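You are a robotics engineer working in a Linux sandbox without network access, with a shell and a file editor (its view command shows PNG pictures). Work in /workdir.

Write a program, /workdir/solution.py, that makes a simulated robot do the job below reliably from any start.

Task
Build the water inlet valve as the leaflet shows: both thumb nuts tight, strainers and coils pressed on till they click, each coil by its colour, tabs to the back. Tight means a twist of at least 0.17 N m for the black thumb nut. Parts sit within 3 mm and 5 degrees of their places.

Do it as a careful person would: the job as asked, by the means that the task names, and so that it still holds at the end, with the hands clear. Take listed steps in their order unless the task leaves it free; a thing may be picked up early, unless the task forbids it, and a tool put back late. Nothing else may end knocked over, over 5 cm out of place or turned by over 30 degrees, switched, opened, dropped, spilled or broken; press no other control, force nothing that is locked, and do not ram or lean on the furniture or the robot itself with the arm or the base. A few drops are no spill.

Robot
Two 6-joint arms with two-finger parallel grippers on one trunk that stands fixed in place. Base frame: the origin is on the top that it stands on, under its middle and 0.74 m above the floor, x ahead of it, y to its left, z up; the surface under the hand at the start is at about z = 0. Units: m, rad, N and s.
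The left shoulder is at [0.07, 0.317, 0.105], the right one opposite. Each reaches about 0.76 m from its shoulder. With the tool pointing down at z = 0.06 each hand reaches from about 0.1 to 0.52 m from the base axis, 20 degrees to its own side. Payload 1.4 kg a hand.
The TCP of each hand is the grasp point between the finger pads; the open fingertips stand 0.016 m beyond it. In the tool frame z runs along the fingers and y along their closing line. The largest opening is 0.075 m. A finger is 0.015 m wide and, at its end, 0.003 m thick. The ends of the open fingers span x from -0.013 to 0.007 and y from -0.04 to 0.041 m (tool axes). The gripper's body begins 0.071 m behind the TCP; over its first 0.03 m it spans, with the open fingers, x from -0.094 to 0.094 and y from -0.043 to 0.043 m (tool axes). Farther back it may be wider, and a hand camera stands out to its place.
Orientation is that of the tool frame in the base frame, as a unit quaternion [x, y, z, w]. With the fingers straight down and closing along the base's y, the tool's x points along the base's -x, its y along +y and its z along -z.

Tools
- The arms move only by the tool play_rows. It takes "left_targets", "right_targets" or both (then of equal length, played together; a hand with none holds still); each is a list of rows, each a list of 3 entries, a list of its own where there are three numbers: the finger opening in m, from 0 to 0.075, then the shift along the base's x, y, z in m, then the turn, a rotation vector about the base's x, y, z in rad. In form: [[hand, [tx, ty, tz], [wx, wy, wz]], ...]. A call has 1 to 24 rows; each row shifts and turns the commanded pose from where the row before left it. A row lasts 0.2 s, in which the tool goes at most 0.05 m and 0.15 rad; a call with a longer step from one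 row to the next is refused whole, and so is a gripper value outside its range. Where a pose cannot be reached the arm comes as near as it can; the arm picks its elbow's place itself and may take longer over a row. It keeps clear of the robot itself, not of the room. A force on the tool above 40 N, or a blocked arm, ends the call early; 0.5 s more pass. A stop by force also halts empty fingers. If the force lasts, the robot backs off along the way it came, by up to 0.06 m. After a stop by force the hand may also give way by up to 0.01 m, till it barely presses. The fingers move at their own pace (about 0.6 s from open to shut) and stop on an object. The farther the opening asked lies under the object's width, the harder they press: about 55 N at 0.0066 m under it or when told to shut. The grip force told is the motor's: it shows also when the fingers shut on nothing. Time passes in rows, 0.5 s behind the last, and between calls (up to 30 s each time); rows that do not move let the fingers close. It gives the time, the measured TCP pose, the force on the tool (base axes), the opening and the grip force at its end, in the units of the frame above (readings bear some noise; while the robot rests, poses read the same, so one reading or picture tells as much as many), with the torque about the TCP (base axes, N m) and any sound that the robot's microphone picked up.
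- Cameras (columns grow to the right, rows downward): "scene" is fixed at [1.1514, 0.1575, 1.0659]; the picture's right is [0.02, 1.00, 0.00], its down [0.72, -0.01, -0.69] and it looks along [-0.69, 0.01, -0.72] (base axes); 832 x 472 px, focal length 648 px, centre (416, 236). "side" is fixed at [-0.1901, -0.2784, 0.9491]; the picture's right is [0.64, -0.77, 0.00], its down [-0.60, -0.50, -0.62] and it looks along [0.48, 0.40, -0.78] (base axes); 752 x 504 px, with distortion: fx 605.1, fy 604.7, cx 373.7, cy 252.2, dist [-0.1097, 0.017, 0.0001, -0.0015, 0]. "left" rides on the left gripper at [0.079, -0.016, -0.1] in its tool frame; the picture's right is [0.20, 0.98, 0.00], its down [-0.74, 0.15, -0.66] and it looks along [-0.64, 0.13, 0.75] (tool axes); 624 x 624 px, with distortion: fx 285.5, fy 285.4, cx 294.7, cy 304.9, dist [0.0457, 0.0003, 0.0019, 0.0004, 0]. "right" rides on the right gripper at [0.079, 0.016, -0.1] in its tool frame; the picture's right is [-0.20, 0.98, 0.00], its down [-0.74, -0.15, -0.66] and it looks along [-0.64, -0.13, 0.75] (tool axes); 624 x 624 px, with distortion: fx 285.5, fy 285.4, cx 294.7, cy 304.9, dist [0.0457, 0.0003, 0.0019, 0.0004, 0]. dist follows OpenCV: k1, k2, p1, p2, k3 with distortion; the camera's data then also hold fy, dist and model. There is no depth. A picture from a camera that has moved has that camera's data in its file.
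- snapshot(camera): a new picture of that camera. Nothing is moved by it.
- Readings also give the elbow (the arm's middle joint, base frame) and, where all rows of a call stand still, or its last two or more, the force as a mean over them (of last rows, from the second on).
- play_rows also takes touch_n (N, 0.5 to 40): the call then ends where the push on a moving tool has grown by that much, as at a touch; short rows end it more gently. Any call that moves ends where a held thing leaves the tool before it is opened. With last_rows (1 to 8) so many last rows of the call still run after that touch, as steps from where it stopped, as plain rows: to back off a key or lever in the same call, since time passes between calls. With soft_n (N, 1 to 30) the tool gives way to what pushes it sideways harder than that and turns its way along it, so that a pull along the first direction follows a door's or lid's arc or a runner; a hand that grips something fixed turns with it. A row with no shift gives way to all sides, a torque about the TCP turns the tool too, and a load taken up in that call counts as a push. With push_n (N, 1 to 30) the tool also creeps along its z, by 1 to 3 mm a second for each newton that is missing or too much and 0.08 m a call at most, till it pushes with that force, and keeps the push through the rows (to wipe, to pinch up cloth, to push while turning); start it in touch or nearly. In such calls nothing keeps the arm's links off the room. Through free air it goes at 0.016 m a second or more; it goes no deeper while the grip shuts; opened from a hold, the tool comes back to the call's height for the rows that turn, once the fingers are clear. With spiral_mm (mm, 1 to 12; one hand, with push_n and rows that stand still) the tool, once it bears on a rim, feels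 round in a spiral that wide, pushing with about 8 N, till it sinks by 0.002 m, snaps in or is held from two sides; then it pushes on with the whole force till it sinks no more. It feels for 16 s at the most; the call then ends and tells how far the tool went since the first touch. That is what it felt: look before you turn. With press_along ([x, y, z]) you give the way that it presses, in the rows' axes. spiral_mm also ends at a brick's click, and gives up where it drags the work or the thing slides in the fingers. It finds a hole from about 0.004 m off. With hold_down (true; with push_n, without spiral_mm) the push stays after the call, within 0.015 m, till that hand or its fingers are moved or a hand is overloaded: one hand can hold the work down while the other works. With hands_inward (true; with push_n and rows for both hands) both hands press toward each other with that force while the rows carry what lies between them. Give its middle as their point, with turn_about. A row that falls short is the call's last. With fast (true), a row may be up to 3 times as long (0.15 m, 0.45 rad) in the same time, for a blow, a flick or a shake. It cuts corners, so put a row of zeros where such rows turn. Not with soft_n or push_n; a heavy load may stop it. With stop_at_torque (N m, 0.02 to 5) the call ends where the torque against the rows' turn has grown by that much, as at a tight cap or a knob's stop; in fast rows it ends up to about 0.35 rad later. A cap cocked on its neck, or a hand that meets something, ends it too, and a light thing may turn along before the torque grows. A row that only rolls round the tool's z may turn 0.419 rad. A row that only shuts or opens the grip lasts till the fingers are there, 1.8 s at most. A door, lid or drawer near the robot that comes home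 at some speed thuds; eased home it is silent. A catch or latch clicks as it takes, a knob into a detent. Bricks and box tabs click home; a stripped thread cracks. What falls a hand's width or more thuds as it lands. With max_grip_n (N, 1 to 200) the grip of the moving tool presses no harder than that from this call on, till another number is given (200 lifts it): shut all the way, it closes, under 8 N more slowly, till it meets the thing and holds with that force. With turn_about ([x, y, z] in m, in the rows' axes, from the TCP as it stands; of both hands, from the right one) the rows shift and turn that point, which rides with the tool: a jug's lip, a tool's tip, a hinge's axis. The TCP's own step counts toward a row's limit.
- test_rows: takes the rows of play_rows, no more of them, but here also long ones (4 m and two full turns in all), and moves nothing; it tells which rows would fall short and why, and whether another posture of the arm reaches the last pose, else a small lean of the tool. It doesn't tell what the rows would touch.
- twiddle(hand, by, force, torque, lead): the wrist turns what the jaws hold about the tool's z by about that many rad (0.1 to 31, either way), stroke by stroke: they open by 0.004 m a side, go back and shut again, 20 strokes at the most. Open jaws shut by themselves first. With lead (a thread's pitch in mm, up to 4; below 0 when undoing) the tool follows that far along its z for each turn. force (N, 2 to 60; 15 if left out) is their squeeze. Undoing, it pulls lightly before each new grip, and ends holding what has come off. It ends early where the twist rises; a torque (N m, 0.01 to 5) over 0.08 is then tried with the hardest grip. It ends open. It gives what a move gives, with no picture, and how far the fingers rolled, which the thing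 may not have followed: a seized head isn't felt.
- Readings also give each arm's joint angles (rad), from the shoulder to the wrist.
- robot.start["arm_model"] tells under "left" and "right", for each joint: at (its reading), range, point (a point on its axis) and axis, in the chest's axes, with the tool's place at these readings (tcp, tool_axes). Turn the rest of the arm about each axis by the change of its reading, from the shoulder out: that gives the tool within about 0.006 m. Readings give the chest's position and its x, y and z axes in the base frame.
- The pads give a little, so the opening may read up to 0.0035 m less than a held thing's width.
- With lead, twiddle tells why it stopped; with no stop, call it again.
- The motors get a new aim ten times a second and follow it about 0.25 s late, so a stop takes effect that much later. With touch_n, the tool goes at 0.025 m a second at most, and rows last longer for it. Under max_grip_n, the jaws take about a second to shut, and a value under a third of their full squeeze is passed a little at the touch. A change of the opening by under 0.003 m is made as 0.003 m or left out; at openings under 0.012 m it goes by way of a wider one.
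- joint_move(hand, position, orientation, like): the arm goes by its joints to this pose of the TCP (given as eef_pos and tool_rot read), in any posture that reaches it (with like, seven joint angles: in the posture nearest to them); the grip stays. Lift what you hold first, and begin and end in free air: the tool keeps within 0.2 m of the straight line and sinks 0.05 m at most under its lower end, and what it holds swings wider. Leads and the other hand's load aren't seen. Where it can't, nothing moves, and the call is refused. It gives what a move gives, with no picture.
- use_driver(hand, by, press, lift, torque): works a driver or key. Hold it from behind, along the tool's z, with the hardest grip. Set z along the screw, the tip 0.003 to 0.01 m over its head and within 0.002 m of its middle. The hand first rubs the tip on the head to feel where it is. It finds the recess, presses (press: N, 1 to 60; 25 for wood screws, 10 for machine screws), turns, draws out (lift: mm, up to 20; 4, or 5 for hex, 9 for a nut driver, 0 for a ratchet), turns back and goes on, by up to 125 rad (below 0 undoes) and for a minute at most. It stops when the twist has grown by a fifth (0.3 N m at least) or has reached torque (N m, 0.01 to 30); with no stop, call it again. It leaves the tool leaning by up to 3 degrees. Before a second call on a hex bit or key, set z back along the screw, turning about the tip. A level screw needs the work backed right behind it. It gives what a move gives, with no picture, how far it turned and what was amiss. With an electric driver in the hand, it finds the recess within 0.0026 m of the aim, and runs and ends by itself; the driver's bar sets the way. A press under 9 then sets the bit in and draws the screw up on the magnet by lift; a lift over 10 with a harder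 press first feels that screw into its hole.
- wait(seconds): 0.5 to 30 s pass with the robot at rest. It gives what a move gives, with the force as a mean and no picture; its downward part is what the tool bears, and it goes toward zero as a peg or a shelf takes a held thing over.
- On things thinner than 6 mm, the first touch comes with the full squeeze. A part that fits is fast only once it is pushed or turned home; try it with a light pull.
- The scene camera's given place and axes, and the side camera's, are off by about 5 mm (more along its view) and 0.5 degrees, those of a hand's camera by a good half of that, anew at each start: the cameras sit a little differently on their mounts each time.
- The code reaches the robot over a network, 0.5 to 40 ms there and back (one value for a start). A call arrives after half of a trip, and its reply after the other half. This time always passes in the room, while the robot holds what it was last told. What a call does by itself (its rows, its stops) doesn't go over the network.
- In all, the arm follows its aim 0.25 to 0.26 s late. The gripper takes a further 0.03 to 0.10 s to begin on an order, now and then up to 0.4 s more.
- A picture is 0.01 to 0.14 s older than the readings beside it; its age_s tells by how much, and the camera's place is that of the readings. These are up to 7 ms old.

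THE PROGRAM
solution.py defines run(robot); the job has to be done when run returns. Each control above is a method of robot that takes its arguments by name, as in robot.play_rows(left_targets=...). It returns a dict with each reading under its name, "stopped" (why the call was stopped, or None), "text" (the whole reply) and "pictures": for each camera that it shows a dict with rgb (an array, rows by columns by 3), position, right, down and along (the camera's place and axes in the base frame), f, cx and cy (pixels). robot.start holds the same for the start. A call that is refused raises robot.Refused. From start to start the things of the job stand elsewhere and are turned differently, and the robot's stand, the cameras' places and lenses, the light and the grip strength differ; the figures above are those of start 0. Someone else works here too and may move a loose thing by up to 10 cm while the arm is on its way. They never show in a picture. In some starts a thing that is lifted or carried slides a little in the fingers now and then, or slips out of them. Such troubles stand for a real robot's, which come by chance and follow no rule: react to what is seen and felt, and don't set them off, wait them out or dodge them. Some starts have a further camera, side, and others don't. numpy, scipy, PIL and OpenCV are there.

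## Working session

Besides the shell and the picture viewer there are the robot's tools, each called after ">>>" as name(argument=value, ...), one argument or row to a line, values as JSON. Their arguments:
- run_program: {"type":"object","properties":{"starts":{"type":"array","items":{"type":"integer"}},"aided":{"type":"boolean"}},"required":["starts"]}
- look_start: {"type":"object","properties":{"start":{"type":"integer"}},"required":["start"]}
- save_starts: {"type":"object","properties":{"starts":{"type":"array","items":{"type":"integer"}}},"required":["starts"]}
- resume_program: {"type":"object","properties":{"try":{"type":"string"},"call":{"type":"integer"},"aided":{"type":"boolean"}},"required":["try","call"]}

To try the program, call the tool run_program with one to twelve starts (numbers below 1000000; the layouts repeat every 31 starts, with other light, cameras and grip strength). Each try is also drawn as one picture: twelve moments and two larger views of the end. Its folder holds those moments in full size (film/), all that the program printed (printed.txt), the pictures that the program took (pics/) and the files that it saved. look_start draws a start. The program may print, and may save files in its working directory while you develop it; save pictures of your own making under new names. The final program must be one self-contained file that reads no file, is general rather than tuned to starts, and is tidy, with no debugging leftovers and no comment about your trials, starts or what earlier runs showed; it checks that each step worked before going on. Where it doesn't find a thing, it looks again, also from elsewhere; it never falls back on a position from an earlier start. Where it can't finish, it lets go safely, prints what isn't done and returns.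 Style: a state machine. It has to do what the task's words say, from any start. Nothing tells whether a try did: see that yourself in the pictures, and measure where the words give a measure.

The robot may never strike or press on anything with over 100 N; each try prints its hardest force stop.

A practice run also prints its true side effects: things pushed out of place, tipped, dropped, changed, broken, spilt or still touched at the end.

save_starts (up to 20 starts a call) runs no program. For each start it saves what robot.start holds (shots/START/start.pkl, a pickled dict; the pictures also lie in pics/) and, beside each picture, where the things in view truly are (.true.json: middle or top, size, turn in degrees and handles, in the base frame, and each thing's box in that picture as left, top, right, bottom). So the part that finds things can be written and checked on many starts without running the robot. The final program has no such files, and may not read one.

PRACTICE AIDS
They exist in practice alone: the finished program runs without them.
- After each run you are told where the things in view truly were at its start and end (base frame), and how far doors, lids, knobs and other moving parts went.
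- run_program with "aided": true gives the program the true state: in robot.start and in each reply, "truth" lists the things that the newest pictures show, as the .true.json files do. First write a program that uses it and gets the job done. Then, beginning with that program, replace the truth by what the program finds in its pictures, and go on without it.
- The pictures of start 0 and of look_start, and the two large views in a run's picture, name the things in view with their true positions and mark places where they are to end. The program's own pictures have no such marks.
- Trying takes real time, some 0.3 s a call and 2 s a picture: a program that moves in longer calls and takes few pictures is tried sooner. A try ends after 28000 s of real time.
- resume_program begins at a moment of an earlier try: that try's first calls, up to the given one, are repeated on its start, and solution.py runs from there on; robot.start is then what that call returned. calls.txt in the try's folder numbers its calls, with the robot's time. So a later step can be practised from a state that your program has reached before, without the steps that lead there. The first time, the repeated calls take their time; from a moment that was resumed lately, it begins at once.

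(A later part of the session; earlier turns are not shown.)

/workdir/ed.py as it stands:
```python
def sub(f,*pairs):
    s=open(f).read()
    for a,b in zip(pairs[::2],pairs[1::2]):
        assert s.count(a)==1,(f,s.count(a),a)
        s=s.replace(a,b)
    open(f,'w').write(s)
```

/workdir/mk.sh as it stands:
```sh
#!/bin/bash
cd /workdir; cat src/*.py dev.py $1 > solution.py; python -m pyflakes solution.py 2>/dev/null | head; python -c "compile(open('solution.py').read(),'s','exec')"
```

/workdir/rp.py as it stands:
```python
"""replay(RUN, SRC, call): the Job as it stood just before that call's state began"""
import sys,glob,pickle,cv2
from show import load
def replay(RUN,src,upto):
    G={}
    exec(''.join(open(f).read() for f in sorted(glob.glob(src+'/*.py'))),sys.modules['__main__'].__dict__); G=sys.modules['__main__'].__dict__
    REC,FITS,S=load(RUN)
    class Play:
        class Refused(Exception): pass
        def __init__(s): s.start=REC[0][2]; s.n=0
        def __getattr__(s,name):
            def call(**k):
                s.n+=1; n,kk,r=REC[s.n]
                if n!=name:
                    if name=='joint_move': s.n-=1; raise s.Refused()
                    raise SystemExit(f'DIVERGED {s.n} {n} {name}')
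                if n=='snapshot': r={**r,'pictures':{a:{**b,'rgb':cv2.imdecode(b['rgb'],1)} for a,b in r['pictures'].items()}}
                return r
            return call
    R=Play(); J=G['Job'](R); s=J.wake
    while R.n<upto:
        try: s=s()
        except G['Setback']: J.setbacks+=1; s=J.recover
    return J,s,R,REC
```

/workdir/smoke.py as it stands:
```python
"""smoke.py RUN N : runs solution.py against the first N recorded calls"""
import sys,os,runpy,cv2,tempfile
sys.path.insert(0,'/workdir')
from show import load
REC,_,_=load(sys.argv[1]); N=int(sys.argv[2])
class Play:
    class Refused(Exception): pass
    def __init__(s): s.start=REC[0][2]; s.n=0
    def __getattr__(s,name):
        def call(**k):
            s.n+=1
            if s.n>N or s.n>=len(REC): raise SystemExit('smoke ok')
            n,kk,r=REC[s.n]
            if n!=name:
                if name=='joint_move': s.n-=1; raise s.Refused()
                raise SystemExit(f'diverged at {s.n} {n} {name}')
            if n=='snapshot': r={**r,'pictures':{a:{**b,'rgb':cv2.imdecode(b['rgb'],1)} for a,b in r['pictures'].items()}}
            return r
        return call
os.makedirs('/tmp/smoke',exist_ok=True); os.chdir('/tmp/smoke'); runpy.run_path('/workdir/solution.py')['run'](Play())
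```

```bash
cd /workdir && cat src/f_bench.py
```

```text
# ------------------------------------------------------------------ what is known about the bench

@dataclass(eq=False)
class Part:
    """A loose part where it was last seen."""
    kind: Kind
    pose: np.ndarray
    spurned: list = field(default_factory=list)  # grasps that did not work on it
    doubted: bool = False                        # it may be gone from there

    @property
    def position(self):
        return self.pose[:3, 3]

    @property
    def upright(self):
        """The pose that it would have if it were righted about where it is gripped."""
        grip = UP * (self.kind.tips + 4 * MM)
        return standing(apply(self.pose, grip) - grip, yaw_of(self.pose))

    def covers(self, point):
        """Whether it leaves no room for another part to stand there."""
        return self.kind.shape.distance(apply(inv(self.pose), [point]))[0] < 10 * MM


@dataclass(eq=False)
class Seat:
    """A place on the valve for one part."""
    kind: Kind
    position: np.ndarray
    done: bool = False

    def pose(self, turn=0.0, height=None):
        """The part's pose in the valve's frame: home, or with its foot at that height."""
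        return standing([*self.position[:2], self.position[2] if height is None else height], turn)

    def holds(self, T):
        """Whether a part with that pose in the valve's frame is home."""
        error = difference(self.pose(), T)
        return np.linalg.norm(error[:3]) < 2.6 * MM and np.linalg.norm(error[3:]) < 4.2 * DEG

    def __str__(self):
        return f"{self.kind.name} at {self.position[0] / MM:+.0f} mm"


class Bench:
    """The arms, the valve and the loose parts, and the looking that keeps them up to date."""

    TRAVEL = 0.135  # height of the TCP at which an empty hand clears everything

    def __init__(self, robot):
        self.robot = robot
        self.arms = [Arm(robot, side) for side in ("left", "right")]
        self.builder = self.helper = self.active = None
        self.chance = np.random.default_rng(0)
        self.valve, self.valve_lost = None, False
        self.parts, self.trays, self.blocked = [], [], []
        self.seats = [Seat(kind, np.array([x * MM, y * MM, kind.seated])) for kind, x, y in LEAFLET]

    def assembly(self, pending=False, exact=False):
        return assembled(tuple(seat.done for seat in self.seats), pending, exact)

    def clearance(self, points, but=None):
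        """The least distance from the points to the valve, the trays' rims and the loose parts."""
        middle = points.mean(0)
        reach = np.linalg.norm(points - middle, axis=1).max() + 0.05
        things = [(self.assembly(), self.valve, 0.13)] + [(TRAY, T, 0.19) for T in self.trays]
        things += [(p.kind.shape, p.pose, p.kind.span + 0.03) for p in self.parts if p is not but]
        return min([shape.distance(apply(inv(T), points)).min() for shape, T, size in things
                    if apart(T[:3, 3], middle) < reach + size], default=1.0)

    @property
    def far(self):
        """Where the trays end; just behind that the leaflet leans back."""
        return max([T[0, 3] + 0.13 for T in self.trays], default=TABLE[1, 0])

    def ground(self):
        """Spots where a part may be put down: on the trays and round them, well within the table's edges."""
        sides = [T[1, 3] for T in self.trays + [self.valve]]
        return np.mgrid[0.09:self.far - 0.04:0.02, min(sides) - 0.22:max(sides) + 0.23:0.02, 0:1].reshape(3, -1).T

    def on_tray(self, point, margin=0.0):
        return any(np.abs(apply(inv(T), point)[:2]).max() < 0.13 + margin for T in self.trays)

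    def on_rim(self, point):
        return self.on_tray(point, 0.02) and not self.on_tray(point, -0.02)

    def over_valve(self, point, margin=0.0):
        return bool((np.abs(apply(inv(self.valve), point)[:2]) < np.array([0.11, 0.054]) + margin).all())

    def in_context(self, shape, T):
        """A part's shape at the pose T; on the valve, that is in the way of the view."""
        return Screened(shape, self.assembly(), shifted(self.valve, -T[:3, 3])) if self.over_valve(T[:3, 3]) else shape

    def grounded(self, view, T):
        """A pose on the table, or the one on the valve's base that the view shows in the same place."""
        raised = view.at_height(view.project(T[:3, 3]), 11 * MM)
        return pose(T[:3, :3], raised) if self.over_valve(raised) else T

    def has_room(self, kind, T):
        """Whether the core of a part with that pose would be clear of the valve."""
        corners = kind.shape.hulls()[0]
        core = (2 * corners + corners.mean(0)) / 3
        return self.assembly().distance(apply(inv(self.valve) @ T, core)).min() > 0

    def lacks(self, kind, parts):
        """Whether more parts of that kind are needed than are among these."""
        needed = sum(seat.kind.name == kind.name and not seat.done for seat in self.seats)
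        return sum(part.kind.name == kind.name for part in parts) < needed

    def note(self, found, older):
        """Lists the parts just found, and then older ones as long as any are lacking."""
        self.parts = list(found)
        for old in older:
            twins = [part for part in found if apart(part.position, old.position) < 0.02]
            if twins:
                twins[0].spurned = old.spurned
            elif not old.doubted and self.lacks(old.kind, self.parts):
                self.parts.append(old)

    # Moving about.

    def park(self, arm):
        azimuth = np.sign(arm.base[1]) * 0.6
        position = arm.base + 0.27 * np.array([np.cos(azimuth), np.sin(azimuth), 0]) + UP * 0.15
        arm.anchor()
        arm.follow(arm.route(arm.q, arm.reaching(pose(pointing_down(azimuth, 0.1), position)), self.TRAVEL))
        self.active = None

    def make_room(self, arm):
        """Only one arm at a time is away from its parking place."""
        if self.active not in (None, arm):
            self.park(self.active)

    def travel(self, arm, goal, height=TRAVEL):
        """Goes up, across and down, and comes to rest for a picture."""
        self.make_room(arm)
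        self.active = arm
        arm.anchor()
        if not arm.follow(arm.route(arm.q, goal, height), still=3):
            raise Setback(f"the {arm.side} arm was stopped on its way")

    # Pictures.

    def picture(self, arm):
        view = View(self.robot.snapshot(camera=arm.side)["pictures"][arm.side])
        view.arm, view.joints, view.tool = arm, arm.link, arm.pose()
        view.camera = view.tool @ arm.mount
        view.hide(gripper_hulls(arm.gap), view.tool)
        return view

    def viewpoints(self, arm, spots):
        """A few arm postures, others each time, from which the camera shows all the spots."""
        probe = View(self.robot.start["pictures"][arm.side])
        probe.camera = arm.mount
        probe.hide(gripper_hulls(OPEN), np.eye(4))
        around = spots + 0.022 * np.array([[1, 0, 0], [-1, 0, 0], [0, 1, 0], [0, -1, 0]])[:, None]
        options = []
        for (radius, height, lean), turn in product(((0.19, 0.15, -0.1), (0.25, 0.18, 0.02), (0.33, 0.18, 0.2)),
                                                    (-1.3, -0.65, 0, 0.65, 1.3)):
            ahead = arm.reaching(pose(pointing_down(turn, lean), arm.base + [radius, 0, height]))
            for azimuth in np.arange(-1.6, 1.6, 0.16) + self.chance.uniform(0, 0.16):
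                q = ahead + np.eye(6)[0] * azimuth * np.sign(arm.chain.axes[0, 2])
                tool = arm.pose(q)
                if apart(tool[:3, 3], (0, 0)) > 0.19 and arm.chain.margin(q) > 0.04:
                    probe.camera = tool @ arm.mount
                    rays = spots - probe.camera[:3, 3]
                    steep = np.hypot(rays[:, 0], rays[:, 1]) < -1.15 * rays[:, 2]
                    options.append((azimuth, q, steep & probe.sees(probe.project(around)).all(0)))
        chosen, unseen = [], np.ones(len(spots), bool)
        while options:
            azimuth, q, shown = options.pop(np.argmax([(shown & unseen).sum() for _, _, shown in options]))
            if (shown & unseen).sum() <= len(spots) / 500:
                break
            if arm.allows(arm.route(arm.q, q, self.TRAVEL), OPEN):
                chosen.append((azimuth, q))
                unseen &= ~shown
        return [q for _, q in sorted(chosen, key=lambda entry: entry[0] * -np.sign(arm.base[1]))]

    def survey(self, around=None, radius=0.14):
        """Pictures of all that the arms can reach, or of the ground near one point."""
        spots = np.mgrid[0:0.461:0.02, -0.75:0.751:0.02, 0.015:1].reshape(3, -1).T
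        if around is not None:
            spots = spots[np.linalg.norm(spots[:, :2] - around[:2], axis=1) < radius]
        distances = np.array([np.linalg.norm(spots - arm.base, axis=1) for arm in self.arms])
        views = []
        for arm, distance in zip(self.arms, distances):
            own = spots[(distance == distances.min(0)) & (distance > 0.075) & (distance < 0.47)]
            if len(own):
                self.make_room(arm)
                arm.opening = OPEN
                for q in self.viewpoints(arm, own):
                    self.travel(arm, q)
                    views.append(self.picture(arm))
        return views

    def calibrate_mount(self, arm, picture):
        """Finds from the fingers' outline how the camera truly sits on the gripper."""
        view, shape = View(picture), finger_shape(arm.gap)
        tool = arm.read_pose
        _, pixels, normals = shape.outline(view, tool)
        shift = best_shift(view, pixels, normals, 14)[0] / view.focal * 0.13
        mount = inv(tool) @ view.camera
        found = fit(view, shape, tool, [0.004] * 3 + [2 * MM] * 3, mount[:3, 3], (5, 4, 3, 2, 2, 1.5, 1, 1),
                    np.r_[0, 0, 0, mount[:3, :2] @ shift])
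        arm.mount = arm.fingers_mount = inv(found.pose) @ view.camera if found.quality > 0.5 else mount
        return found.quality > 0.5

    def lock_valve(self, view, guess, pending=False):
        """The valve's pose as this view shows it, or None.  If it isn't near the guess, the camera
        may point some degrees aside, so the outline is sought all round."""
        shape, eye = self.assembly(pending), view.camera[:3, 3]
        doubt = np.array([1 * DEG] * 3 + [4 * MM] * 3)
        found = fit(view, shape, guess, doubt, widths=(7, 5, 4, 3, 2, 1.5, 1, 1))
        options = []
        for turn, farther in product((-8, -4, 0, 4, 8), (-0.06, 0, 0.06)) if found.quality < 0.62 else ():
            start = shifted(stepped(guess, [0, 0, turn * DEG, 0, 0, 0]), (guess[:3, 3] - eye) * farther)
            _, pixels, normals = shape.outline(view, start)
            if len(pixels) > 60:
                shift, score = best_shift(view, pixels, normals, 60)
                swing = rot(np.cross(view.ray(pixels.mean(0)), view.ray(pixels.mean(0) + shift)))
                options.append((score, pose(swing, eye - swing @ eye) @ start))
        for _, start in sorted(options, key=lambda option: -option[0])[:5]:
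            other = fit(view, shape, start, 4 * doubt, widths=(5, 4, 4, 3, 3, 2, 2, 1.5, 1, 1))
            if other.quality > found.quality + 0.02 and other.count > 60:
                found = other
            if found.quality > 0.7:
                break
        expected = np.linalg.norm(difference(found.pose, guess) * np.repeat([1, 0.15], 3)) < 8 * MM
        if found.quality < (0.4 if expected else 0.47) or found.count < 60:
            return None
        return fit(view, self.assembly(pending, exact=True), found.pose, doubt, widths=(1.5, 1, 1)).pose

    def find_valve(self, views, pending=False):
        """Where the valve stands, as far as a camera that may point a little aside can tell; or None."""
        shape, yaws = self.assembly(pending), np.arange(72) * 5 * DEG
        candidates = [(score, guess, top.view) for top in overheads(views)
                      for score, guess in seek([top], shape, yaws, 4 * MM, count=2)]
        for _, guess, view in sorted(candidates, key=lambda candidate: -candidate[0])[:4]:
            if self.lock_valve(view, guess, pending) is not None:
                return guess
        return None

    def follow_valve(self, view, pending=False):
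        """The valve's pose as this view shows it; it is also noted as where the valve now stands."""
        valve = self.lock_valve(view, self.valve, pending)
        self.valve_lost = valve is None
        if self.valve_lost:
            raise Setback("the valve is not where it was")
        self.valve = standing([*valve[:2, 3], 0], yaw_of(valve))
        return valve

    def refind_valve(self):
        """Looks for the valve round its last place; the fingers keep what they hold."""
        spots = self.valve[:3, 3] + np.mgrid[-0.1:0.101:0.02, -0.12:0.121:0.02, 0.03:1].reshape(3, -1).T
        for q in self.viewpoints(self.builder, spots[spots[:, 0] < TABLE[1, 0]]):
            self.travel(self.builder, q, 0.15)
            view = self.picture(self.builder)
            guess = self.find_valve([view])
            if guess is not None:
                self.valve = guess
                self.follow_valve(view)
                return
        raise Setback("the valve is not to be seen")

    def in_seat(self, seat, view):
        """The pose, in the valve's frame, of the part that this view shows in or on the seat; or None."""
        kind, valve, fits = seat.kind, self.follow_valve(view, pending=True), []
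        tilts = [np.zeros(2)] + [lean * DEG * np.array([np.cos(way), np.sin(way)])
                                 for lean in {PLATE: (), DIAPHRAGM: (10, 22)}.get(kind, (8,)) for way in ALL_ROUND[::4]]
        for height, tilt in product(np.arange(kind.seated, kind.mouths[0] + 3 * MM, 3 * MM), tilts):
            place = seat.pose(0, height)
            shape = kind.shape.joined(self.assembly(), -place[:3, 3], edges=False)
            guess = valve @ stepped(place, [*tilt, 0, 0, 0, 0])
            doubt = [1.5 * DEG + np.hypot(*tilt) / 4] * 2 + [1e-4 if kind.grips is None else 5 * DEG, MM, MM, 2 * MM]
            guesses = [guess] + [snap(view, shape, [guess], 40)] * bool(kind is TUBE and height > kind.seated + 4 * MM)
            fits += [fit(view, shape, guess, doubt, widths=(3, 2, 2, 1.5, 1, 1)) for guess in guesses]
        home, best = fits[0], best_of(fits)
        T = inv(valve) @ home.pose
        if seat.holds(T) and home.quality > min(0.5, best.quality - 0.12) and credible(view, kind, home):
            return T
        T = inv(valve) @ best.pose
        return T if T[2, 3] > kind.seated - 2 * MM and best.quality > 0.5 and credible(view, kind, best) else None

    def valve_viewpoints(self, arm, target):
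        """Arm postures, well apart from each other, from which the camera shows the target."""
        toward = arm.azimuth(target)
        probe = View(self.robot.start["pictures"][arm.side])
        found = []
        for radius in (0.21, 0.27, 0.33, 0.39):
            for aside in (-0.7, -0.35, 0, 0.35, 0.7):
                for turn in (-1.4, -0.9, -0.45, 0, 0.45, 0.9, 1.4):
                    for height, lean in ((0.125, 0.0), (0.17, 0.2), (0.15, 0.4), (0.2, 0.55)):
                        azimuth = toward + aside
                        position = arm.base + [radius * np.cos(azimuth), radius * np.sin(azimuth), height]
                        tool = pose(pointing_down(azimuth + turn, lean), position)
                        probe.camera = tool @ arm.mount
                        column, row = probe.project(target)
                        if 0.17 < position[0] < 0.37 and 140 < column < 460 and 100 < row < 270:
                            q = arm.joints_for(tool)
                            if q is not None and arm.chain.margin(q) > 0.05:
                                found.append((apart(probe.camera[:3, 3], target) + 0.1 * lean, q))
        chosen = [q for _, q in sorted(found, key=lambda entry: entry[0])[:1]]
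        while found and len(chosen) < 8:
            novelty = lambda q: np.linalg.norm((q - chosen) * [2, 2, 1, 1, 1, 0.7], axis=1).min()
            chosen.append(max(found, key=lambda entry: novelty(entry[1]) - entry[0])[1])
        return chosen

    def survey_valve(self):
        """Pictures of the valve from a few sides, others each time."""
        views = []
        for q in self.chance.permutation(self.valve_viewpoints(self.builder, self.valve[:3, 3] + UP * 0.03))[:3]:
            self.travel(self.builder, q)
            views.append(self.picture(self.builder))
        return views

    def calibrate_joints(self, arm, guess):
        """Finds the joints' offsets from views of the valve, which lies flat and still; gives its pose."""
        sightings = []
        for count, q in enumerate(self.valve_viewpoints(arm, guess[:3, 3] + UP * 0.03)):
            self.travel(arm, q)
            view = self.picture(arm)
            seen = self.lock_valve(view, guess)
            if seen is None:
                if count > 1 and not sightings:
                    break
                continue
            sightings.append((arm.link + arm.FLEX * arm.chain.gravity(arm.link), inv(view.camera) @ seen))
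            guess, misfit = self.solve_offsets(arm, sightings, seen)
            if misfit > 5:
                sightings = sightings[-1:]
                guess, _ = self.solve_offsets(arm, sightings, seen)
            if len(sightings) == 5:
                break
        if len(sightings) < 2:
            raise Setback(f"the {arm.side} camera does not find the valve")
        if self.valve is not None:
            arm.stand = self.valve @ inv(guess) @ arm.stand
        return guess

    @staticmethod
    def solve_offsets(arm, sightings, guess):
        """Sets the arm's offsets and the camera's turn about the fingers; gives the valve's pose
        and the worst misfit in pixels."""
        marks = np.array([(x, y, z) for x in (-90, 90) for y, z in ((-50, 10), (15, 45), (50, 10))]) * MM

        def pixels(valve):
            p = apply(valve, marks)
            return 285 * p[:, :2] / p[:, 2:]

        def mount(x):
            return pose(rot(x[10:]), -UP * 10 * MM) @ shifted(arm.fingers_mount, UP * 10 * MM)

        def misfits(x):
            valve = standing(x[6:9], x[9])
            return np.array([pixels(inv(arm.chain.pose(q + x[:6]) @ mount(x)) @ valve) - pixels(seen)
                             for q, seen in sightings])

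        prior = np.r_[1e3, [25] * 5, 0, 0, 700, 0, [170] * 3]
        x = least_squares(lambda x: np.r_[0.6 * misfits(x).ravel(), prior * x],
                          np.r_[arm.offset, guess[:2, 3], 0, yaw_of(guess), 0, 0, 0], max_nfev=10).x
        arm.offset, arm.stand, arm.mount = x[:6], pose(None, -UP * x[8]), mount(x)
        return standing([x[6], x[7], 0], x[9]), np.abs(misfits(x)).max()
```

```bash
cd /workdir && cat src/d_models.py src/e_search.py
```

```text
# ------------------------------------------------------------------------------------- shapes
# The valve's frame: x along the row of bowls from HOT to COLD, y toward the back, z up from the top.

BOWLS, POSTS, PORTS = (-46, 0, 46), (-88, 88), (-23, 23)
ROW, PORT_ROW = 15, -28.2


def valve_shape():
    shape = Shape()
    shape.box(-110, 110, -54, 54, 0, 10.8)
    shape.rectangle(-109.3, 109.3, -53.7, 53.7, 10.8)
    shape.rectangle(-66.2, 66.2, -53, -42.9, 11.1)
    shape.box(-71.8, 71.8, -8, 37.8, 10.8, 32)
    shape.rectangle(-71.8, 71.8, -8, 37.8, 32)
    for x in BOWLS:
        shape.cylinder(x, ROW, 32, 43, 21.6, 14.84)
        for z, radius in ((43, 21.6), (43, 14.84), (33, 3.7)):
            shape.circle(x, ROW, z, radius)
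        shape.box(x - 6, x + 6, 37, 55, 17, 29)
    for x in PORTS:
        shape.cylinder(x, PORT_ROW, 10.8, 35.2, 13.27, 8.94)
        shape.circle(x, PORT_ROW, 35.2, 13.27)
        shape.circle(x, PORT_ROW, 35.2, 8.94)
    for x in POSTS:
        shape.cylinder(x, ROW, 10.8, 51, 6)
        shape.cylinder(x, ROW, 51, 65, 2.3)
        for y in (-42, 42):
            shape.circle(np.sign(x) * 97.8, y, 11.5, 2.7)
    return shape


def tray_shape():
    """Its floor is left out of the solids, since things stand on it."""
    shape = Shape()
    shape.rectangle(-130, 130, -130, 130, 15, spacing=12)
    for rim in ((-135, -122), (122, 135)):
        shape.box(*rim, -135, 135, 0, 15)
        shape.box(-135, 135, *rim, 0, 15)
    return shape


def drum(shape, z0, z1, radius, bore=0.0, wall=3):
    """Adds a cylinder on the axis with all its outlines."""
    shape.cylinder(0, 0, z0, z1, radius, bore, wall)
    shape.circle(0, 0, z0, radius)
    shape.circle(0, 0, z1, radius)


def diaphragm_shape():
    shape = Shape()
    drum(shape, 0, 3.1, 14.5, wall=0)
    shape.cylinder(0, 0, 3.1, 11.5, 6.1, wall=3)
    shape.circle(0, 0, 3.1, 6.1)
    shape.cylinder(0, 0, 11.5, 13.5, 5.5)
    shape.circle(0, 0, 13.5, 5.5)
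    return shape


def tube_shape():
    shape = Shape()
    drum(shape, 0, 13.9, 14.5)
    drum(shape, 13.9, 44.4, 5.95, wall=8)
    shape.cylinder(0, 0, 44.4, 46.1, 4.5)
    shape.circle(0, 0, 46.1, 4.5)
    return shape


def plate_shape():
    shape = Shape()
    shape.box(-102, 102, -19, 19, 0, 4)
    shape.rectangle(-102, 102, -19, 19, 4)
    shape.rectangle(-102, 102, -19, 19, 0)
    for x in BOWLS + POSTS:
        shape.circle(x, 0, 4, 6.75 if x in BOWLS else 3.2)
    return shape


def nut_shape():
    shape = Shape()
    shape.cylinder(0, 0, 0, 4, 7)
    drum(shape, 4.1, 13, 12.1)
    shape.circle(0, 0, 13, 2.55)
    return shape


def strainer_shape():
    shape = Shape()
    shape.cylinder(0, 0, 0, 9.4, 8)
    drum(shape, 9.4, 17.5, 12.35)
    shape.circle(0, 0, 17.9, 9.07)
    return shape


def coil_shape():
    """The tabs point along y."""
    shape = Shape()
    drum(shape, 0, 28.7, 15.9, wall=6)
    shape.circle(0, 0, 29, 12)
    shape.circle(0, 0, 29, 6.25)
    shape.box(-8.5, 8.5, 12, 22.5, 8.3, 25.6)
    for z in (8.3, 25.6):
        shape.line((-8.5, 22.5, z), (8.5, 22.5, z), 6)
    for side in (-1, 1):
        shape.line((8.5 * side, 22.5, 8.3), (8.5 * side, 22.5, 25.6), 4)
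        for z in (8.3, 25.6):
            shape.line((8.5 * side, 14, z), (8.5 * side, 22.5, z), 3)
        shape.line((1.4 * side, 31, 17.1), (7.6 * side, 31, 17.1), 3)
        for x in (1.4, 7.6):
            shape.line((x * side, 22.5, 17.1), (x * side, 31, 17.1), 3)
    return shape


# The gripper, in the tool's frame.  Each cut across a finger: z, back x, front x, thickness.
FINGER_CUTS = np.array([(15.6, -4.8, 6.4, 2.5), (2.4, -16.5, 6.8, 4.5), (-12.8, -27.5, 7.2, 6.9),
                        (-27.4, -39.0, 7.5, 12.7), (-39.0, -58.0, 7.8, 17.3), (-49.0, -89.0, 8.1, 21.2),
                        (-55.0, -89.0, 8.2, 23.5)])
TIP, OPEN = 15.6 * MM, 75 * MM


def finger_cut(cut, gap, side):
    z, back, front, thickness = cut
    return np.array([(x, side * (gap / MM / 2 + t), z) for x in (back, front) for t in (0, thickness)]) * MM


def gripper_hulls(gap):
    """Convex bodies that cover what a hand camera shows of its own gripper."""
    hulls = [np.vstack([finger_cut(a, gap, side), finger_cut(b, gap, side)])
             for side in (-1, 1) for a, b in zip(FINGER_CUTS, FINGER_CUTS[1:])]
    return hulls + [np.array(np.meshgrid((-90, 8), (-75, 75), (-110, -59))).reshape(3, -1).T * MM]


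@lru_cache(maxsize=64)
def hand_points(gap):
    """Points on the fingers and just outside the gripper's body and camera, for keeping them clear of things."""
    across = np.linspace(-1, 1, 10) * max(47, gap / MM / 2 + 25)
    points = [*product(np.linspace(-98, 98, 18), across, [-66]),
              *product((-98, 108), across[2:-2], range(-80, -160, -12))]
    for z in np.r_[np.arange(15.6, -30, -4), -34, -39, -44, -49, -55]:
        back, front, thickness = (np.interp(-z, -FINGER_CUTS[:, 0], FINGER_CUTS[:, k]) for k in (1, 2, 3))
        points += [(x, side * (gap / MM / 2 + t), z) for side in (-1, 1) for t in (0, thickness)
                   for x in np.linspace(back, front, int((front - back) / 6) + 2)]
    return np.array(points) * MM


def finger_shape(gap):
    """The fingers' edges that the hand camera shows clearly."""
    shape = Shape()
    inner = [(5.37, 0, 15.63), (-4.82, 0, 15.58), (-16.55, 0, 2.43), (-37.31, 0, -27.4)]
    outer = [(5.37, 0, 15.63), (6.41, 2.42, 15.55), (7.21, 6.86, -12.76), (8.17, 22.96, -53.57)]
    for side in (-1, 1):
        for corners, counts in ((inner, (6, 12, 12)), (outer, (2, 14, 16))):
            corners = [(x, side * (gap / MM / 2 + t), z) for x, t, z in corners]
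            for a, b, count in zip(corners, corners[1:], counts):
                shape.line(a, b, count)
    return shape


@dataclass(eq=False)
class Kind:
    """What there is to know about handling one kind of part."""
    name: str
    shape: Shape
    width: float         # between the fingers
    tips: float          # height of the fingertips over the part's foot while it is held
    top: float           # the part's height
    mouths: tuple        # heights of its foot over the table where it has to be in line to go on
    seated: float        # and where it is home
    grips: tuple = None  # headings of the tool against the part; any, if it is round
    turns: tuple = None  # turns of the part against the valve that are right; any, if it is round
    fasten: str = "lay"  # "lay", "press" or "screw"
    slide: float = 0.0   # the last bit of the way, which it slides by itself or is screwed
    span: float = 0.0    # from its middle to its farthest hole

    def __post_init__(self):
        for length in ("width", "tips", "top", "mouths", "seated", "slide", "span"):
            setattr(self, length, np.multiply(getattr(self, length), MM))

    @property
    def fallen(self):
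        return isinstance(self.shape, Tipped)


def widest_drum(shape):
    """Its lower and upper end and its radius."""
    return max(shape.cylinders, key=lambda cylinder: cylinder[4])[2:5]


def ways_to_lie(kind, underside, tilts):
    """The kinds that a part turns into when it falls over toward x, to be gripped across its widest
    drum.  underside holds the radii of the edges on its foot, tilts its (tilt, roll) in degrees."""
    shape, (z0, z1, widest) = copy(kind.shape), widest_drum(kind.shape)
    for radius in underside:
        shape.circle(0, 0, 0, radius)
    shape.walls = [(cylinder, 2 * count if cylinder[4] == widest else count // 2) for cylinder, count in shape.walls]
    for tilt, roll in tilts:
        lie = pose(rot([0, tilt * DEG, 0])) @ standing(-UP * (z0 + z1) / 2, roll * DEG)
        corners = apply(lie, np.vstack(shape.hulls()))
        low, (_, width, top) = corners.min(0), np.ptp(corners, axis=0)
        tipped = Tipped(shape, shifted(lie, [0, -low[1] - width / 2, -low[2]]))
        grips = None if tilt == 180 and kind.grips is None else tuple(ALL_ROUND)
        yield Kind(kind.name, tipped, width / MM, max(1.5, -low[2] / MM - 9), top / MM, kind.mouths / MM, 0, grips)


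ALL_ROUND = np.arange(24) * 15 * DEG
COIL_GRIPS = tuple(np.array([-90, -105, -75, -118, -62, 90, 75, 105]) * DEG)  # the fingers miss the tabs' block

DIAPHRAGM = Kind("diaphragm", diaphragm_shape(), 12.5, 6.8, 13.5, (43,), 33, slide=4.0)
TUBE = Kind("guide tube", tube_shape(), 12, 24, 46, (43,), 37)
PLATE = Kind("clamp plate", plate_shape(), 38, 0.5, 4, (83, 65), 51, (0, np.pi), (0, np.pi), span=88)
NUT = Kind("thumb nut", nut_shape(), 24.5, 4.5, 13, (65,), 55, fasten="screw", slide=4.0)
STRAINER = Kind("strainer", strainer_shape(), 24.5, 11.3, 18, (35.2,), 25.8, fasten="press")
RED, WHITE, BLUE = COILS = [Kind(colour + " coil", coil_shape(), 32, 14.5, 29, (83,), 55, COIL_GRIPS, (0,), "press")
                            for colour in ("red", "white", "blue")]
KINDS = [DIAPHRAGM, TUBE, PLATE, NUT, STRAINER] + COILS
COIL_TILTS = [(49, -90), (90, -90), (90, -20), (90, 90), (90, 200), (180, 90)]
FALLEN = [*ways_to_lie(DIAPHRAGM, (), [(134, 0)]),
          *ways_to_lie(TUBE, (7,), [(106, 0)]),
          *ways_to_lie(NUT, (2.55, 7), [(90, 0), (180, 0)]),
          *ways_to_lie(STRAINER, (6.9,), [(62, 0), (90, 0), (180, 0)]),
          *(way for coil in COILS for way in ways_to_lie(coil, (6.25,), COIL_TILTS))]
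VALVE, TRAY = valve_shape(), tray_shape()

# The leaflet's steps in their order: which part goes where.
LEAFLET = ([(DIAPHRAGM, x, ROW) for x in BOWLS] + [(TUBE, x, ROW) for x in BOWLS] + [(PLATE, 0, ROW)]
           + [(NUT, x, ROW) for x in POSTS] + [(STRAINER, x, PORT_ROW) for x in PORTS]
           + [(coil, x, ROW) for coil, x in zip(COILS, BOWLS)])


@lru_cache(maxsize=None)
def assembled(done, pending=False, exact=False):
    """The valve's shape with the steps that are done.  A pending part, that of the next step, only hides
    what is behind it; so does the plate, which has some play, in the exact shape."""
    shape = VALVE
    for step, (kind, x, y) in enumerate(LEAFLET):
        if done[step] or pending and all(done[:step]):
            edges = done[step] and kind is not DIAPHRAGM and not (exact and kind is PLATE)
            shape = shape.joined(kind.shape, np.array([x * MM, y * MM, kind.seated]), edges)
    return shape




# ------------------------------------------------------------------------------ finding things

TABLE = np.array([[-0.02, -0.76], [0.465, 0.76]])  # where things may stand; the leaflet is beyond it


class Overhead:
    """A view's edges, redrawn as from straight above with a pixel to the millimetre."""

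    LEVEL, HALF = 15 * MM, 300

    def __init__(self, view):
        self.view, self.eye = view, view.camera[:3, 3]
        grid = np.mgrid[-self.HALF:self.HALF, -self.HALF:self.HALF, 0:1][..., 0].transpose(1, 2, 0) * MM
        points = grid + [*self.eye[:2], self.LEVEL]
        pixels = view.project(points)
        seen = view.sees(pixels) & ((points - self.eye) @ view.camera[:3, 2] > 0.05)
        seen = cv2.erode(seen.astype(np.float32), np.ones((3, 3)))
        maps = [edges * seen for edges in edge_maps(view.sample(pixels), 0.9)] + [seen]
        self.maps = [np.rint(255 * image).astype(np.uint8) for image in maps]

    def layer(self, height, corner, size, cell):
        """The edge maps, and last what is seen at all, on a level grid at that height."""
        gain = (self.eye[2] - self.LEVEL) / (self.eye[2] - height) / MM
        row, column = (corner - self.eye[:2]) * gain + self.HALF
        warp = np.array([[cell * gain, 0, column], [0, cell * gain, row]])
        spread = np.ones((2 * int(cell / MM / 1.5) + 1,) * 2)
        return np.array([cv2.warpAffine(cv2.dilate(image, spread), warp, (int(size[1]), int(size[0])),
                                        flags=cv2.INTER_LINEAR | cv2.WARP_INVERSE_MAP)
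                         for image in self.maps], np.float32) / 255


def seek(overheads, shape, yaws, cell, floor=0.0, least=0.0, count=12):
    """Where the edges that a shape shows from above lie best on those seen: (score, pose), the best first."""
    shown = ~shape.hides(shape.points, UP)
    points, tangents = shape.points[shown], shape.tangents[shown]
    eyes = np.array([overhead.eye[:2] for overhead in overheads])
    corner = np.maximum(eyes.min(0) - 0.27, TABLE[0])
    rows, columns = size = ((np.minimum(eyes.max(0) + 0.27, TABLE[1]) - corner) / cell).astype(int)
    pad = int(np.linalg.norm(points[:, :2], axis=1).max() / cell) + 2
    heights = np.round(points[:, 2] / cell) * cell
    layers = {}
    for height in set(heights):
        total = sum(overhead.layer(height + floor, corner - pad * cell, size + 2 * pad, cell) for overhead in overheads)
        layers[height] = total[:8] / np.maximum(total[8], 1)
    best, best_yaw = np.zeros((2, rows, columns), np.float32)
    for yaw in yaws:
        vote, turn = np.zeros_like(best), rot(UP * yaw).T
        steps = np.rint((points @ turn)[:, :2] / cell).astype(int) + pad
        for (i, j), k, height in zip(steps, direction_bins((tangents @ turn)[:, :2] * [1, -1]), heights):
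            vote += layers[height][k, i:i + rows, j:j + columns]
        best_yaw[vote > best] = yaw
        best = np.maximum(best, vote)
    best, found = best / len(points), []
    while len(found) < count and best.max() > least:
        i, j = np.unravel_index(best.argmax(), best.shape)
        found.append((best[i, j], standing([*(corner + cell * np.array([i, j])), floor], float(best_yaw[i, j]))))
        cv2.circle(best, (int(j), int(i)), max(pad, int(0.02 / cell)), 0, -1)
    return found


def overheads(views):
    return [Overhead(view) for view in views]


def find_trays(views, bench):
    floor = np.mgrid[-0.12:0.121:0.02, -0.12:0.121:0.02, 0:1].reshape(3, -1).T
    found = seek(overheads(views), TRAY, np.arange(60) * 1.5 * DEG, 2 * MM, least=0.15, count=6)
    return [T for _, T in found if not any(bench.over_valve(point) for point in apply(T, floor))][:2]


def ring_colour(view, shape, T, *rings):
    """The colour of level circles on a shape, each given by its height and radius in millimetres."""
    points = np.array([(radius * np.cos(angle), radius * np.sin(angle), height)
                       for height, radius in rings for angle in ALL_ROUND]) * MM
    pixels = view.project(apply(T, points))
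    shown = view.sees(pixels) & ~shape.hides(points, apply(inv(T), view.camera[:3, 3]))
    return np.median(view.sample(pixels[None])[0][shown], 0) / view.tint + 1 if shown.any() else np.full(3, np.nan)


def is_green(rgb):
    return rgb[1] > 1.09 * max(rgb[0], rgb[2])


def is_grey(rgb):
    return np.ptp(rgb) < 0.31 * rgb.max() and not is_green(rgb)


def coil_of(rgb, ground):
    red, _, blue = rgb
    return RED if red > 1.38 * blue else BLUE if blue > 1.42 * red else WHITE if rgb.mean() > ground else None


def recognise(view, kind, T):
    """Which kind of part the colours tell of, where the outline of that kind was found; or None."""
    colour = lambda height, radius, x=0: ring_colour(view, kind.shape, T @ pose(None, [x * MM, 0, 0]), (height, radius))
    if kind.fallen:
        right = has_its_colour(view, kind, T)
    elif kind is DIAPHRAGM:
        right = colour(13.5, 2.5).min() > 1.9 * colour(3.1, 11).max()
    elif kind is TUBE:
        right = is_grey(colour(13.9, 11)) and colour(13.9, 11).mean() > 0.7 * colour(0, 23).mean()
    elif kind is NUT:
        right = is_grey(colour(13, 10.3)) and colour(13, 7.5).mean() < 0.92 * colour(0, 23).mean()
    elif kind is STRAINER:
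        right = is_green(colour(17.5, 10.8))
    elif kind is PLATE:
        right = sum(colour(4, 2, x).mean() < 0.85 * colour(4, 11, x).mean() for x in BOWLS) >= 2
    else:
        right = colour(29, 2.5).mean() < 0.65 * colour(29, 9).mean()
        kind = coil_of(colour(28.7, 14), colour(0, 26).mean())
    return kind if right else None


def has_its_colour(view, kind, T):
    """Whether the widest drum of a fallen part has the colour of its kind."""
    z0, z1, radius = widest_drum(kind.shape.shape) / MM
    rgb = ring_colour(view, kind.shape.shape, T @ kind.shape.lie,
                      (z0, radius - 1.7), ((z0 + z1) / 2, radius), (z1, radius - 1.7))
    ground = ring_colour(view, kind.shape, T, (0, 26)).mean()
    if kind.name == STRAINER.name:
        return is_green(rgb)
    if kind.name in (DIAPHRAGM.name, NUT.name):
        return is_grey(rgb) and rgb.mean() < 0.75 * ground
    if kind.name in (TUBE.name, WHITE.name):
        return is_grey(rgb) and rgb.mean() > 0.45 * ground
    return not is_grey(rgb) and rgb.argmax() == (0 if kind.name == RED.name else 2) and rgb[1] < 0.8 * rgb.max()


def credible(view, kind, found):
    """Whether a fit among the valve's many edges shows a part; a small one needs its colours too."""
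    if kind.grips is not None and found.quality > 0.62:
        return True
    return kind is not PLATE and found.quality > 0.45 and recognise(view, kind, found.pose) is kind


def refine(view, kind, guess, turns=(0,)):
    """The fit of a loose part's outline close to the guess."""
    guess = snap(view, kind.shape, [stepped(guess, [0, 0, turn, 0, 0, 0]) for turn in turns], 8 if kind is PLATE else 3)
    doubt = [0.7 * DEG, 0.7 * DEG, 1e-4 if kind.grips is None else 10 * DEG, 3 * MM, 3 * MM, 2 * MM]
    return fit(view, kind.shape, guess, doubt, widths=(3, 2, 1.5, 1, 1) if kind is PLATE else (2, 1.5, 1, 1))


def slant(view, point):
    return apart(view.camera[:3, 3], point) / view.camera[2, 3]


def identify(view, kind, guess):
    """A part of that shape near the guess: (how well it is seen, its kind, its pose), or None."""
    found = refine(view, kind, guess, (0,) if kind.grips is None or kind is PLATE else ALL_ROUND)
    kind = recognise(view, kind, found.pose) if found.quality > 0.55 else None
    if kind is None:
        return None
    corners = apply(found.pose, np.vstack(kind.shape.hulls()))
    around = np.vstack([corners, 2 * found.pose[:3, 3] * [1, 1, 0] + corners * [-1, -1, 1]])
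    unseen = 1 - view.sees(view.project(around)).mean()
    return found.quality - 0.8 * unseen - 0.1 * slant(view, found.pose[:3, 3]), kind, found.pose


def find_parts(views, bench, lost=None):
    """The upright loose parts that the views show; only those of the name lost may be on the valve."""
    tops = overheads(views)
    plates = [(PLATE, guess) for floor in ((2, 16, 35, 51, 83) if lost == PLATE.name else (2, 16))
              for _, guess in seek(tops, PLATE.shape, np.arange(90) * 2 * DEG, 2 * MM, floor * MM, 0.22, 3)]
    sightings = []
    for top in tops:
        guesses = [(kind, bench.grounded(top.view, guess)) for kind in (DIAPHRAGM, TUBE, NUT, STRAINER, RED)
                   for _, guess in seek([top], kind.shape, [0], MM, 3 * MM, 0.16)]
        sightings += [identify(top.view, kind, T) for kind, T in guesses + plates if bench.has_room(kind, T)]
    parts = []
    for merit, kind, T in sorted(filter(None, sightings), key=lambda sighting: -sighting[0]):
        if (merit > 0.45 and bench.lacks(kind, parts) and not any(part.covers(T[:3, 3]) for part in parts)
                and (kind.name == lost or not bench.over_valve(T[:3, 3], 5 * MM))):
            parts.append(Part(kind, T))
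    return parts


def lumps(view, bench):
    """Spots on the table or the valve's base where the view shows edges of all directions close together."""
    maps = [cv2.GaussianBlur(edges[80:-80, 80:-80], (0, 0), 11) for edges in padded_edge_maps(view)]
    lumpiness, spots = np.prod(maps, 0) ** (1 / 8), []
    while len(spots) < 22 and lumpiness.max() > 0.012:
        pixel = cv2.minMaxLoc(lumpiness)[3]
        cv2.circle(lumpiness, pixel, 26, 0, -1)
        place = bench.grounded(view, standing(view.at_height(pixel, 15 * MM) - UP * 12 * MM))
        spot = place[:3, 3]
        on_table = spot[0] < bench.far and np.linalg.norm(bench.ground() - spot, axis=1).min() < 0.11
        if (on_table and slant(view, spot) < 1.4 and bench.has_room(NUT, place)
                and all(apart(spot, foot) > 0.075 for foot in [(0, 0)] + [arm.base for arm in bench.arms])):
            spots.append(spot)
    return spots


def fallen_sightings(view, bench, name):
    for spot, kind in product(lumps(view, bench), [kind for kind in FALLEN if kind.name == name]):
        guesses = [standing(spot, yaw) for yaw in ((0,) if kind.grips is None else ALL_ROUND)]
        guess = snap(view, kind.shape, guesses, 20)
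        if bench.has_room(kind, guess):
            yield identify(view, kind, guess)


def support(views, part):
    """How many more of a part's outline points than by chance lie on edges, in all the views."""
    kind = copy(part.kind)
    kind.shape = Tipped(kind.shape, np.eye(4))
    fits = [refine(view, kind, part.pose) for view in views if slant(view, part.position) < 1.4]
    return sum(found.count * max(0.0, found.quality - 0.45) for found in fits)


def with_fallen(parts, views, bench, name):
    """The parts, and those of that name which have fallen over; one may have passed for upright."""
    sightings = [sighting for view in views for sighting in fallen_sightings(view, bench, name) if sighting]
    fallen = [Part(kind, T) for merit, kind, T in sightings if merit > 0.2]
    supports = {part: support(views, part) for part in parts + fallen}
    for part in sorted(fallen, key=supports.get, reverse=True):
        others = [other for other in parts if not other.covers(part.position)]
        rivals = [supports[other] for other in parts if other not in others]
        if supports[part] > 1.1 * max(rivals + [11]) and bench.lacks(part.kind, others):
            parts = others + [part]
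    return parts
```

```bash
cd /workdir && python - <<'E'
from ed import sub
sub('rp.py',"except G['Setback']: J.setbacks+=1; s=J.recover","""except G['Setback']:
            if isinstance(J.setbacks,int): J.setbacks+=1
            else: J.setbacks[J.seat]+=1
            s=J.recover""")
E
./mk.sh; python smoke.py 028_start52 130; STEPS=4 python mkres.py 046_start424 382; cp -r src ds/src_049; ls runs | tail -5
```

```text
resume at call 382 state pick
046_start425
046_start426
046_start427
047_start424
048_start424smoke ok
```

>>> resume_program(
  try="046_start424",
  call=382,
  aided=true,
)

```text
start 424: the program ran to its end; ended at 1351 s after 495 calls; force stops 0; side effects: none; picture: runs/049_start424/film.png
truly, at the start (base frame, m): valve body middle [0.3, 0.211, 0.033], turned 3.0 degrees; diaphragm middle [0.111, 0.463, 0.007], turned -74.0 degrees; guide tube middle [0.326, 0.53, 0.027], turned -90.0 degrees; diaphragm middle [0.256, 0.46, 0.011], turned -90.0 degrees; guide tube middle [0.326, 0.46, 0.027], turned -90.0 degrees; diaphragm middle [0.256, 0.39, 0.011], turned -90.0 degrees; guide tube middle [0.326, 0.39, 0.027], turned -90.0 degrees; clamp plate middle [0.354, -0.1, 0.018], turned -90.0 degrees; black thumb nut middle [0.421, -0.04, 0.011], turned -90.0 degrees; strainer middle [0.396, 0.475, 0.013], turned -90.0 degrees; black thumb nut middle [0.421, -0.12, 0.011], turned -90.0 degrees; strainer middle [0.396, 0.405, 0.013], turned -90.0 degrees; red coil middle [0.239, -0.093, 0.019], turned -24.0 degrees; white coil middle [0.26, -0.172, 0.019], turned -90.0 degrees; blue coil middle [0.26, -0.028, 0.019], turned -90.0 degrees; coil tray middle [0.334, -0.1, 0.008], turned -90.0 degrees
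truly, at the end (base frame, m): valve body middle [0.3, 0.211, 0.033], turned 3.0 degrees; guide tube middle [0.345, 0.228, 0.06], turned 155.0 degrees; guide tube middle [0.299, 0.225, 0.06], turned 155.0 degrees; guide tube middle [0.253, 0.223, 0.06], turned 171.0 degrees; clamp plate middle [0.298, 0.225, 0.053], turned 3.0 degrees; black thumb nut middle [0.211, 0.22, 0.061], turned 102.0 degrees; strainer middle [0.396, 0.475, 0.013], turned -90.0 degrees; black thumb nut middle [0.387, 0.23, 0.061], turned -51.0 degrees; strainer middle [0.278, 0.181, 0.034], turned 93.0 degrees; red coil middle [0.239, -0.093, 0.019], turned -24.0 degrees; white coil middle [0.259, -0.172, 0.019], turned -90.0 degrees; blue coil middle [0.259, -0.028, 0.019], turned -90.0 degrees; seal tray middle [0.334, 0.46, 0.007], turned -90.0 degrees; valve leaflet middle [0.591, 0.238, 0.133], turned -92.0 degrees; coil tray middle [0.334, -0.1, 0.008], turned -90.0 degrees
Not done: strainer at +23 mm, red coil at -46 mm, white coil at +0 mm, blue coil at +46 mm.
```

```bash
cd /workdir; cat lg.sh; ./lg.sh 049_start424 '=====|SETBACK|INSEAT|PARTS' 200 | head -60; cat runs/049_start424/printed.txt | head
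```

```text
#!/bin/bash
# lg.sh RUN [pattern] : condensed log
for d in runs/$1*; do echo "## $d $(stat -c %y $d/log.txt | cut -c12-19)"; grep -E "${2:-=====|SETBACK|ENTER False|TIGHTEN|Traceback|Error|^calls|stopped|heard}" $d/log.txt | cut -c1-${3:-130}; done
## runs/049_start424 05:08:50
===== clamp plate at +0 mm call 389 t 531.2 wall 7 left part [158.85  67.64  -0.57] heading 180 lean 0 cost 0.04 place None
 INSEAT 10 [-0.69 -0.23 -0.13] [ 0.17 -0.01  0.11]
===== thumb nut at -88 mm call 447 t 597.2 wall 116 left part [421.74 -33.05   4.74] heading 60 lean 0 cost 1.29 place None
 INSEAT 20 [-0.91 -0.25  1.5 ] [ 0.17  0.28 -0.  ]
===== thumb nut at +88 mm call 639 t 934.9 wall 741 right part [ 427.44 -113.17    3.26] heading 0 lean 0.23 cost 0.94 place (array([150.,   6.]), 75)
===== thumb nut at +88 mm call 666 t 973.9 wall 775 left part [149.36   3.53   3.34] heading 210 lean 0 cost 0.01 place None
 INSEAT 30 [-0.37  0.06  0.19] [-0.05  0.65  0.  ]
===== strainer at -23 mm call 826 t 1277.3 wall 1366 left part [394.06 412.18   2.31] heading 90 lean 0 cost 0.18 place None
 INSEAT 37 [ 0.28 -0.39 -1.37] [ 1.21 -0.52 -0.  ]
Not done: strainer at +23 mm, red coil at -46 mm, white coil at +0 mm, blue coil at +46 mm.
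```

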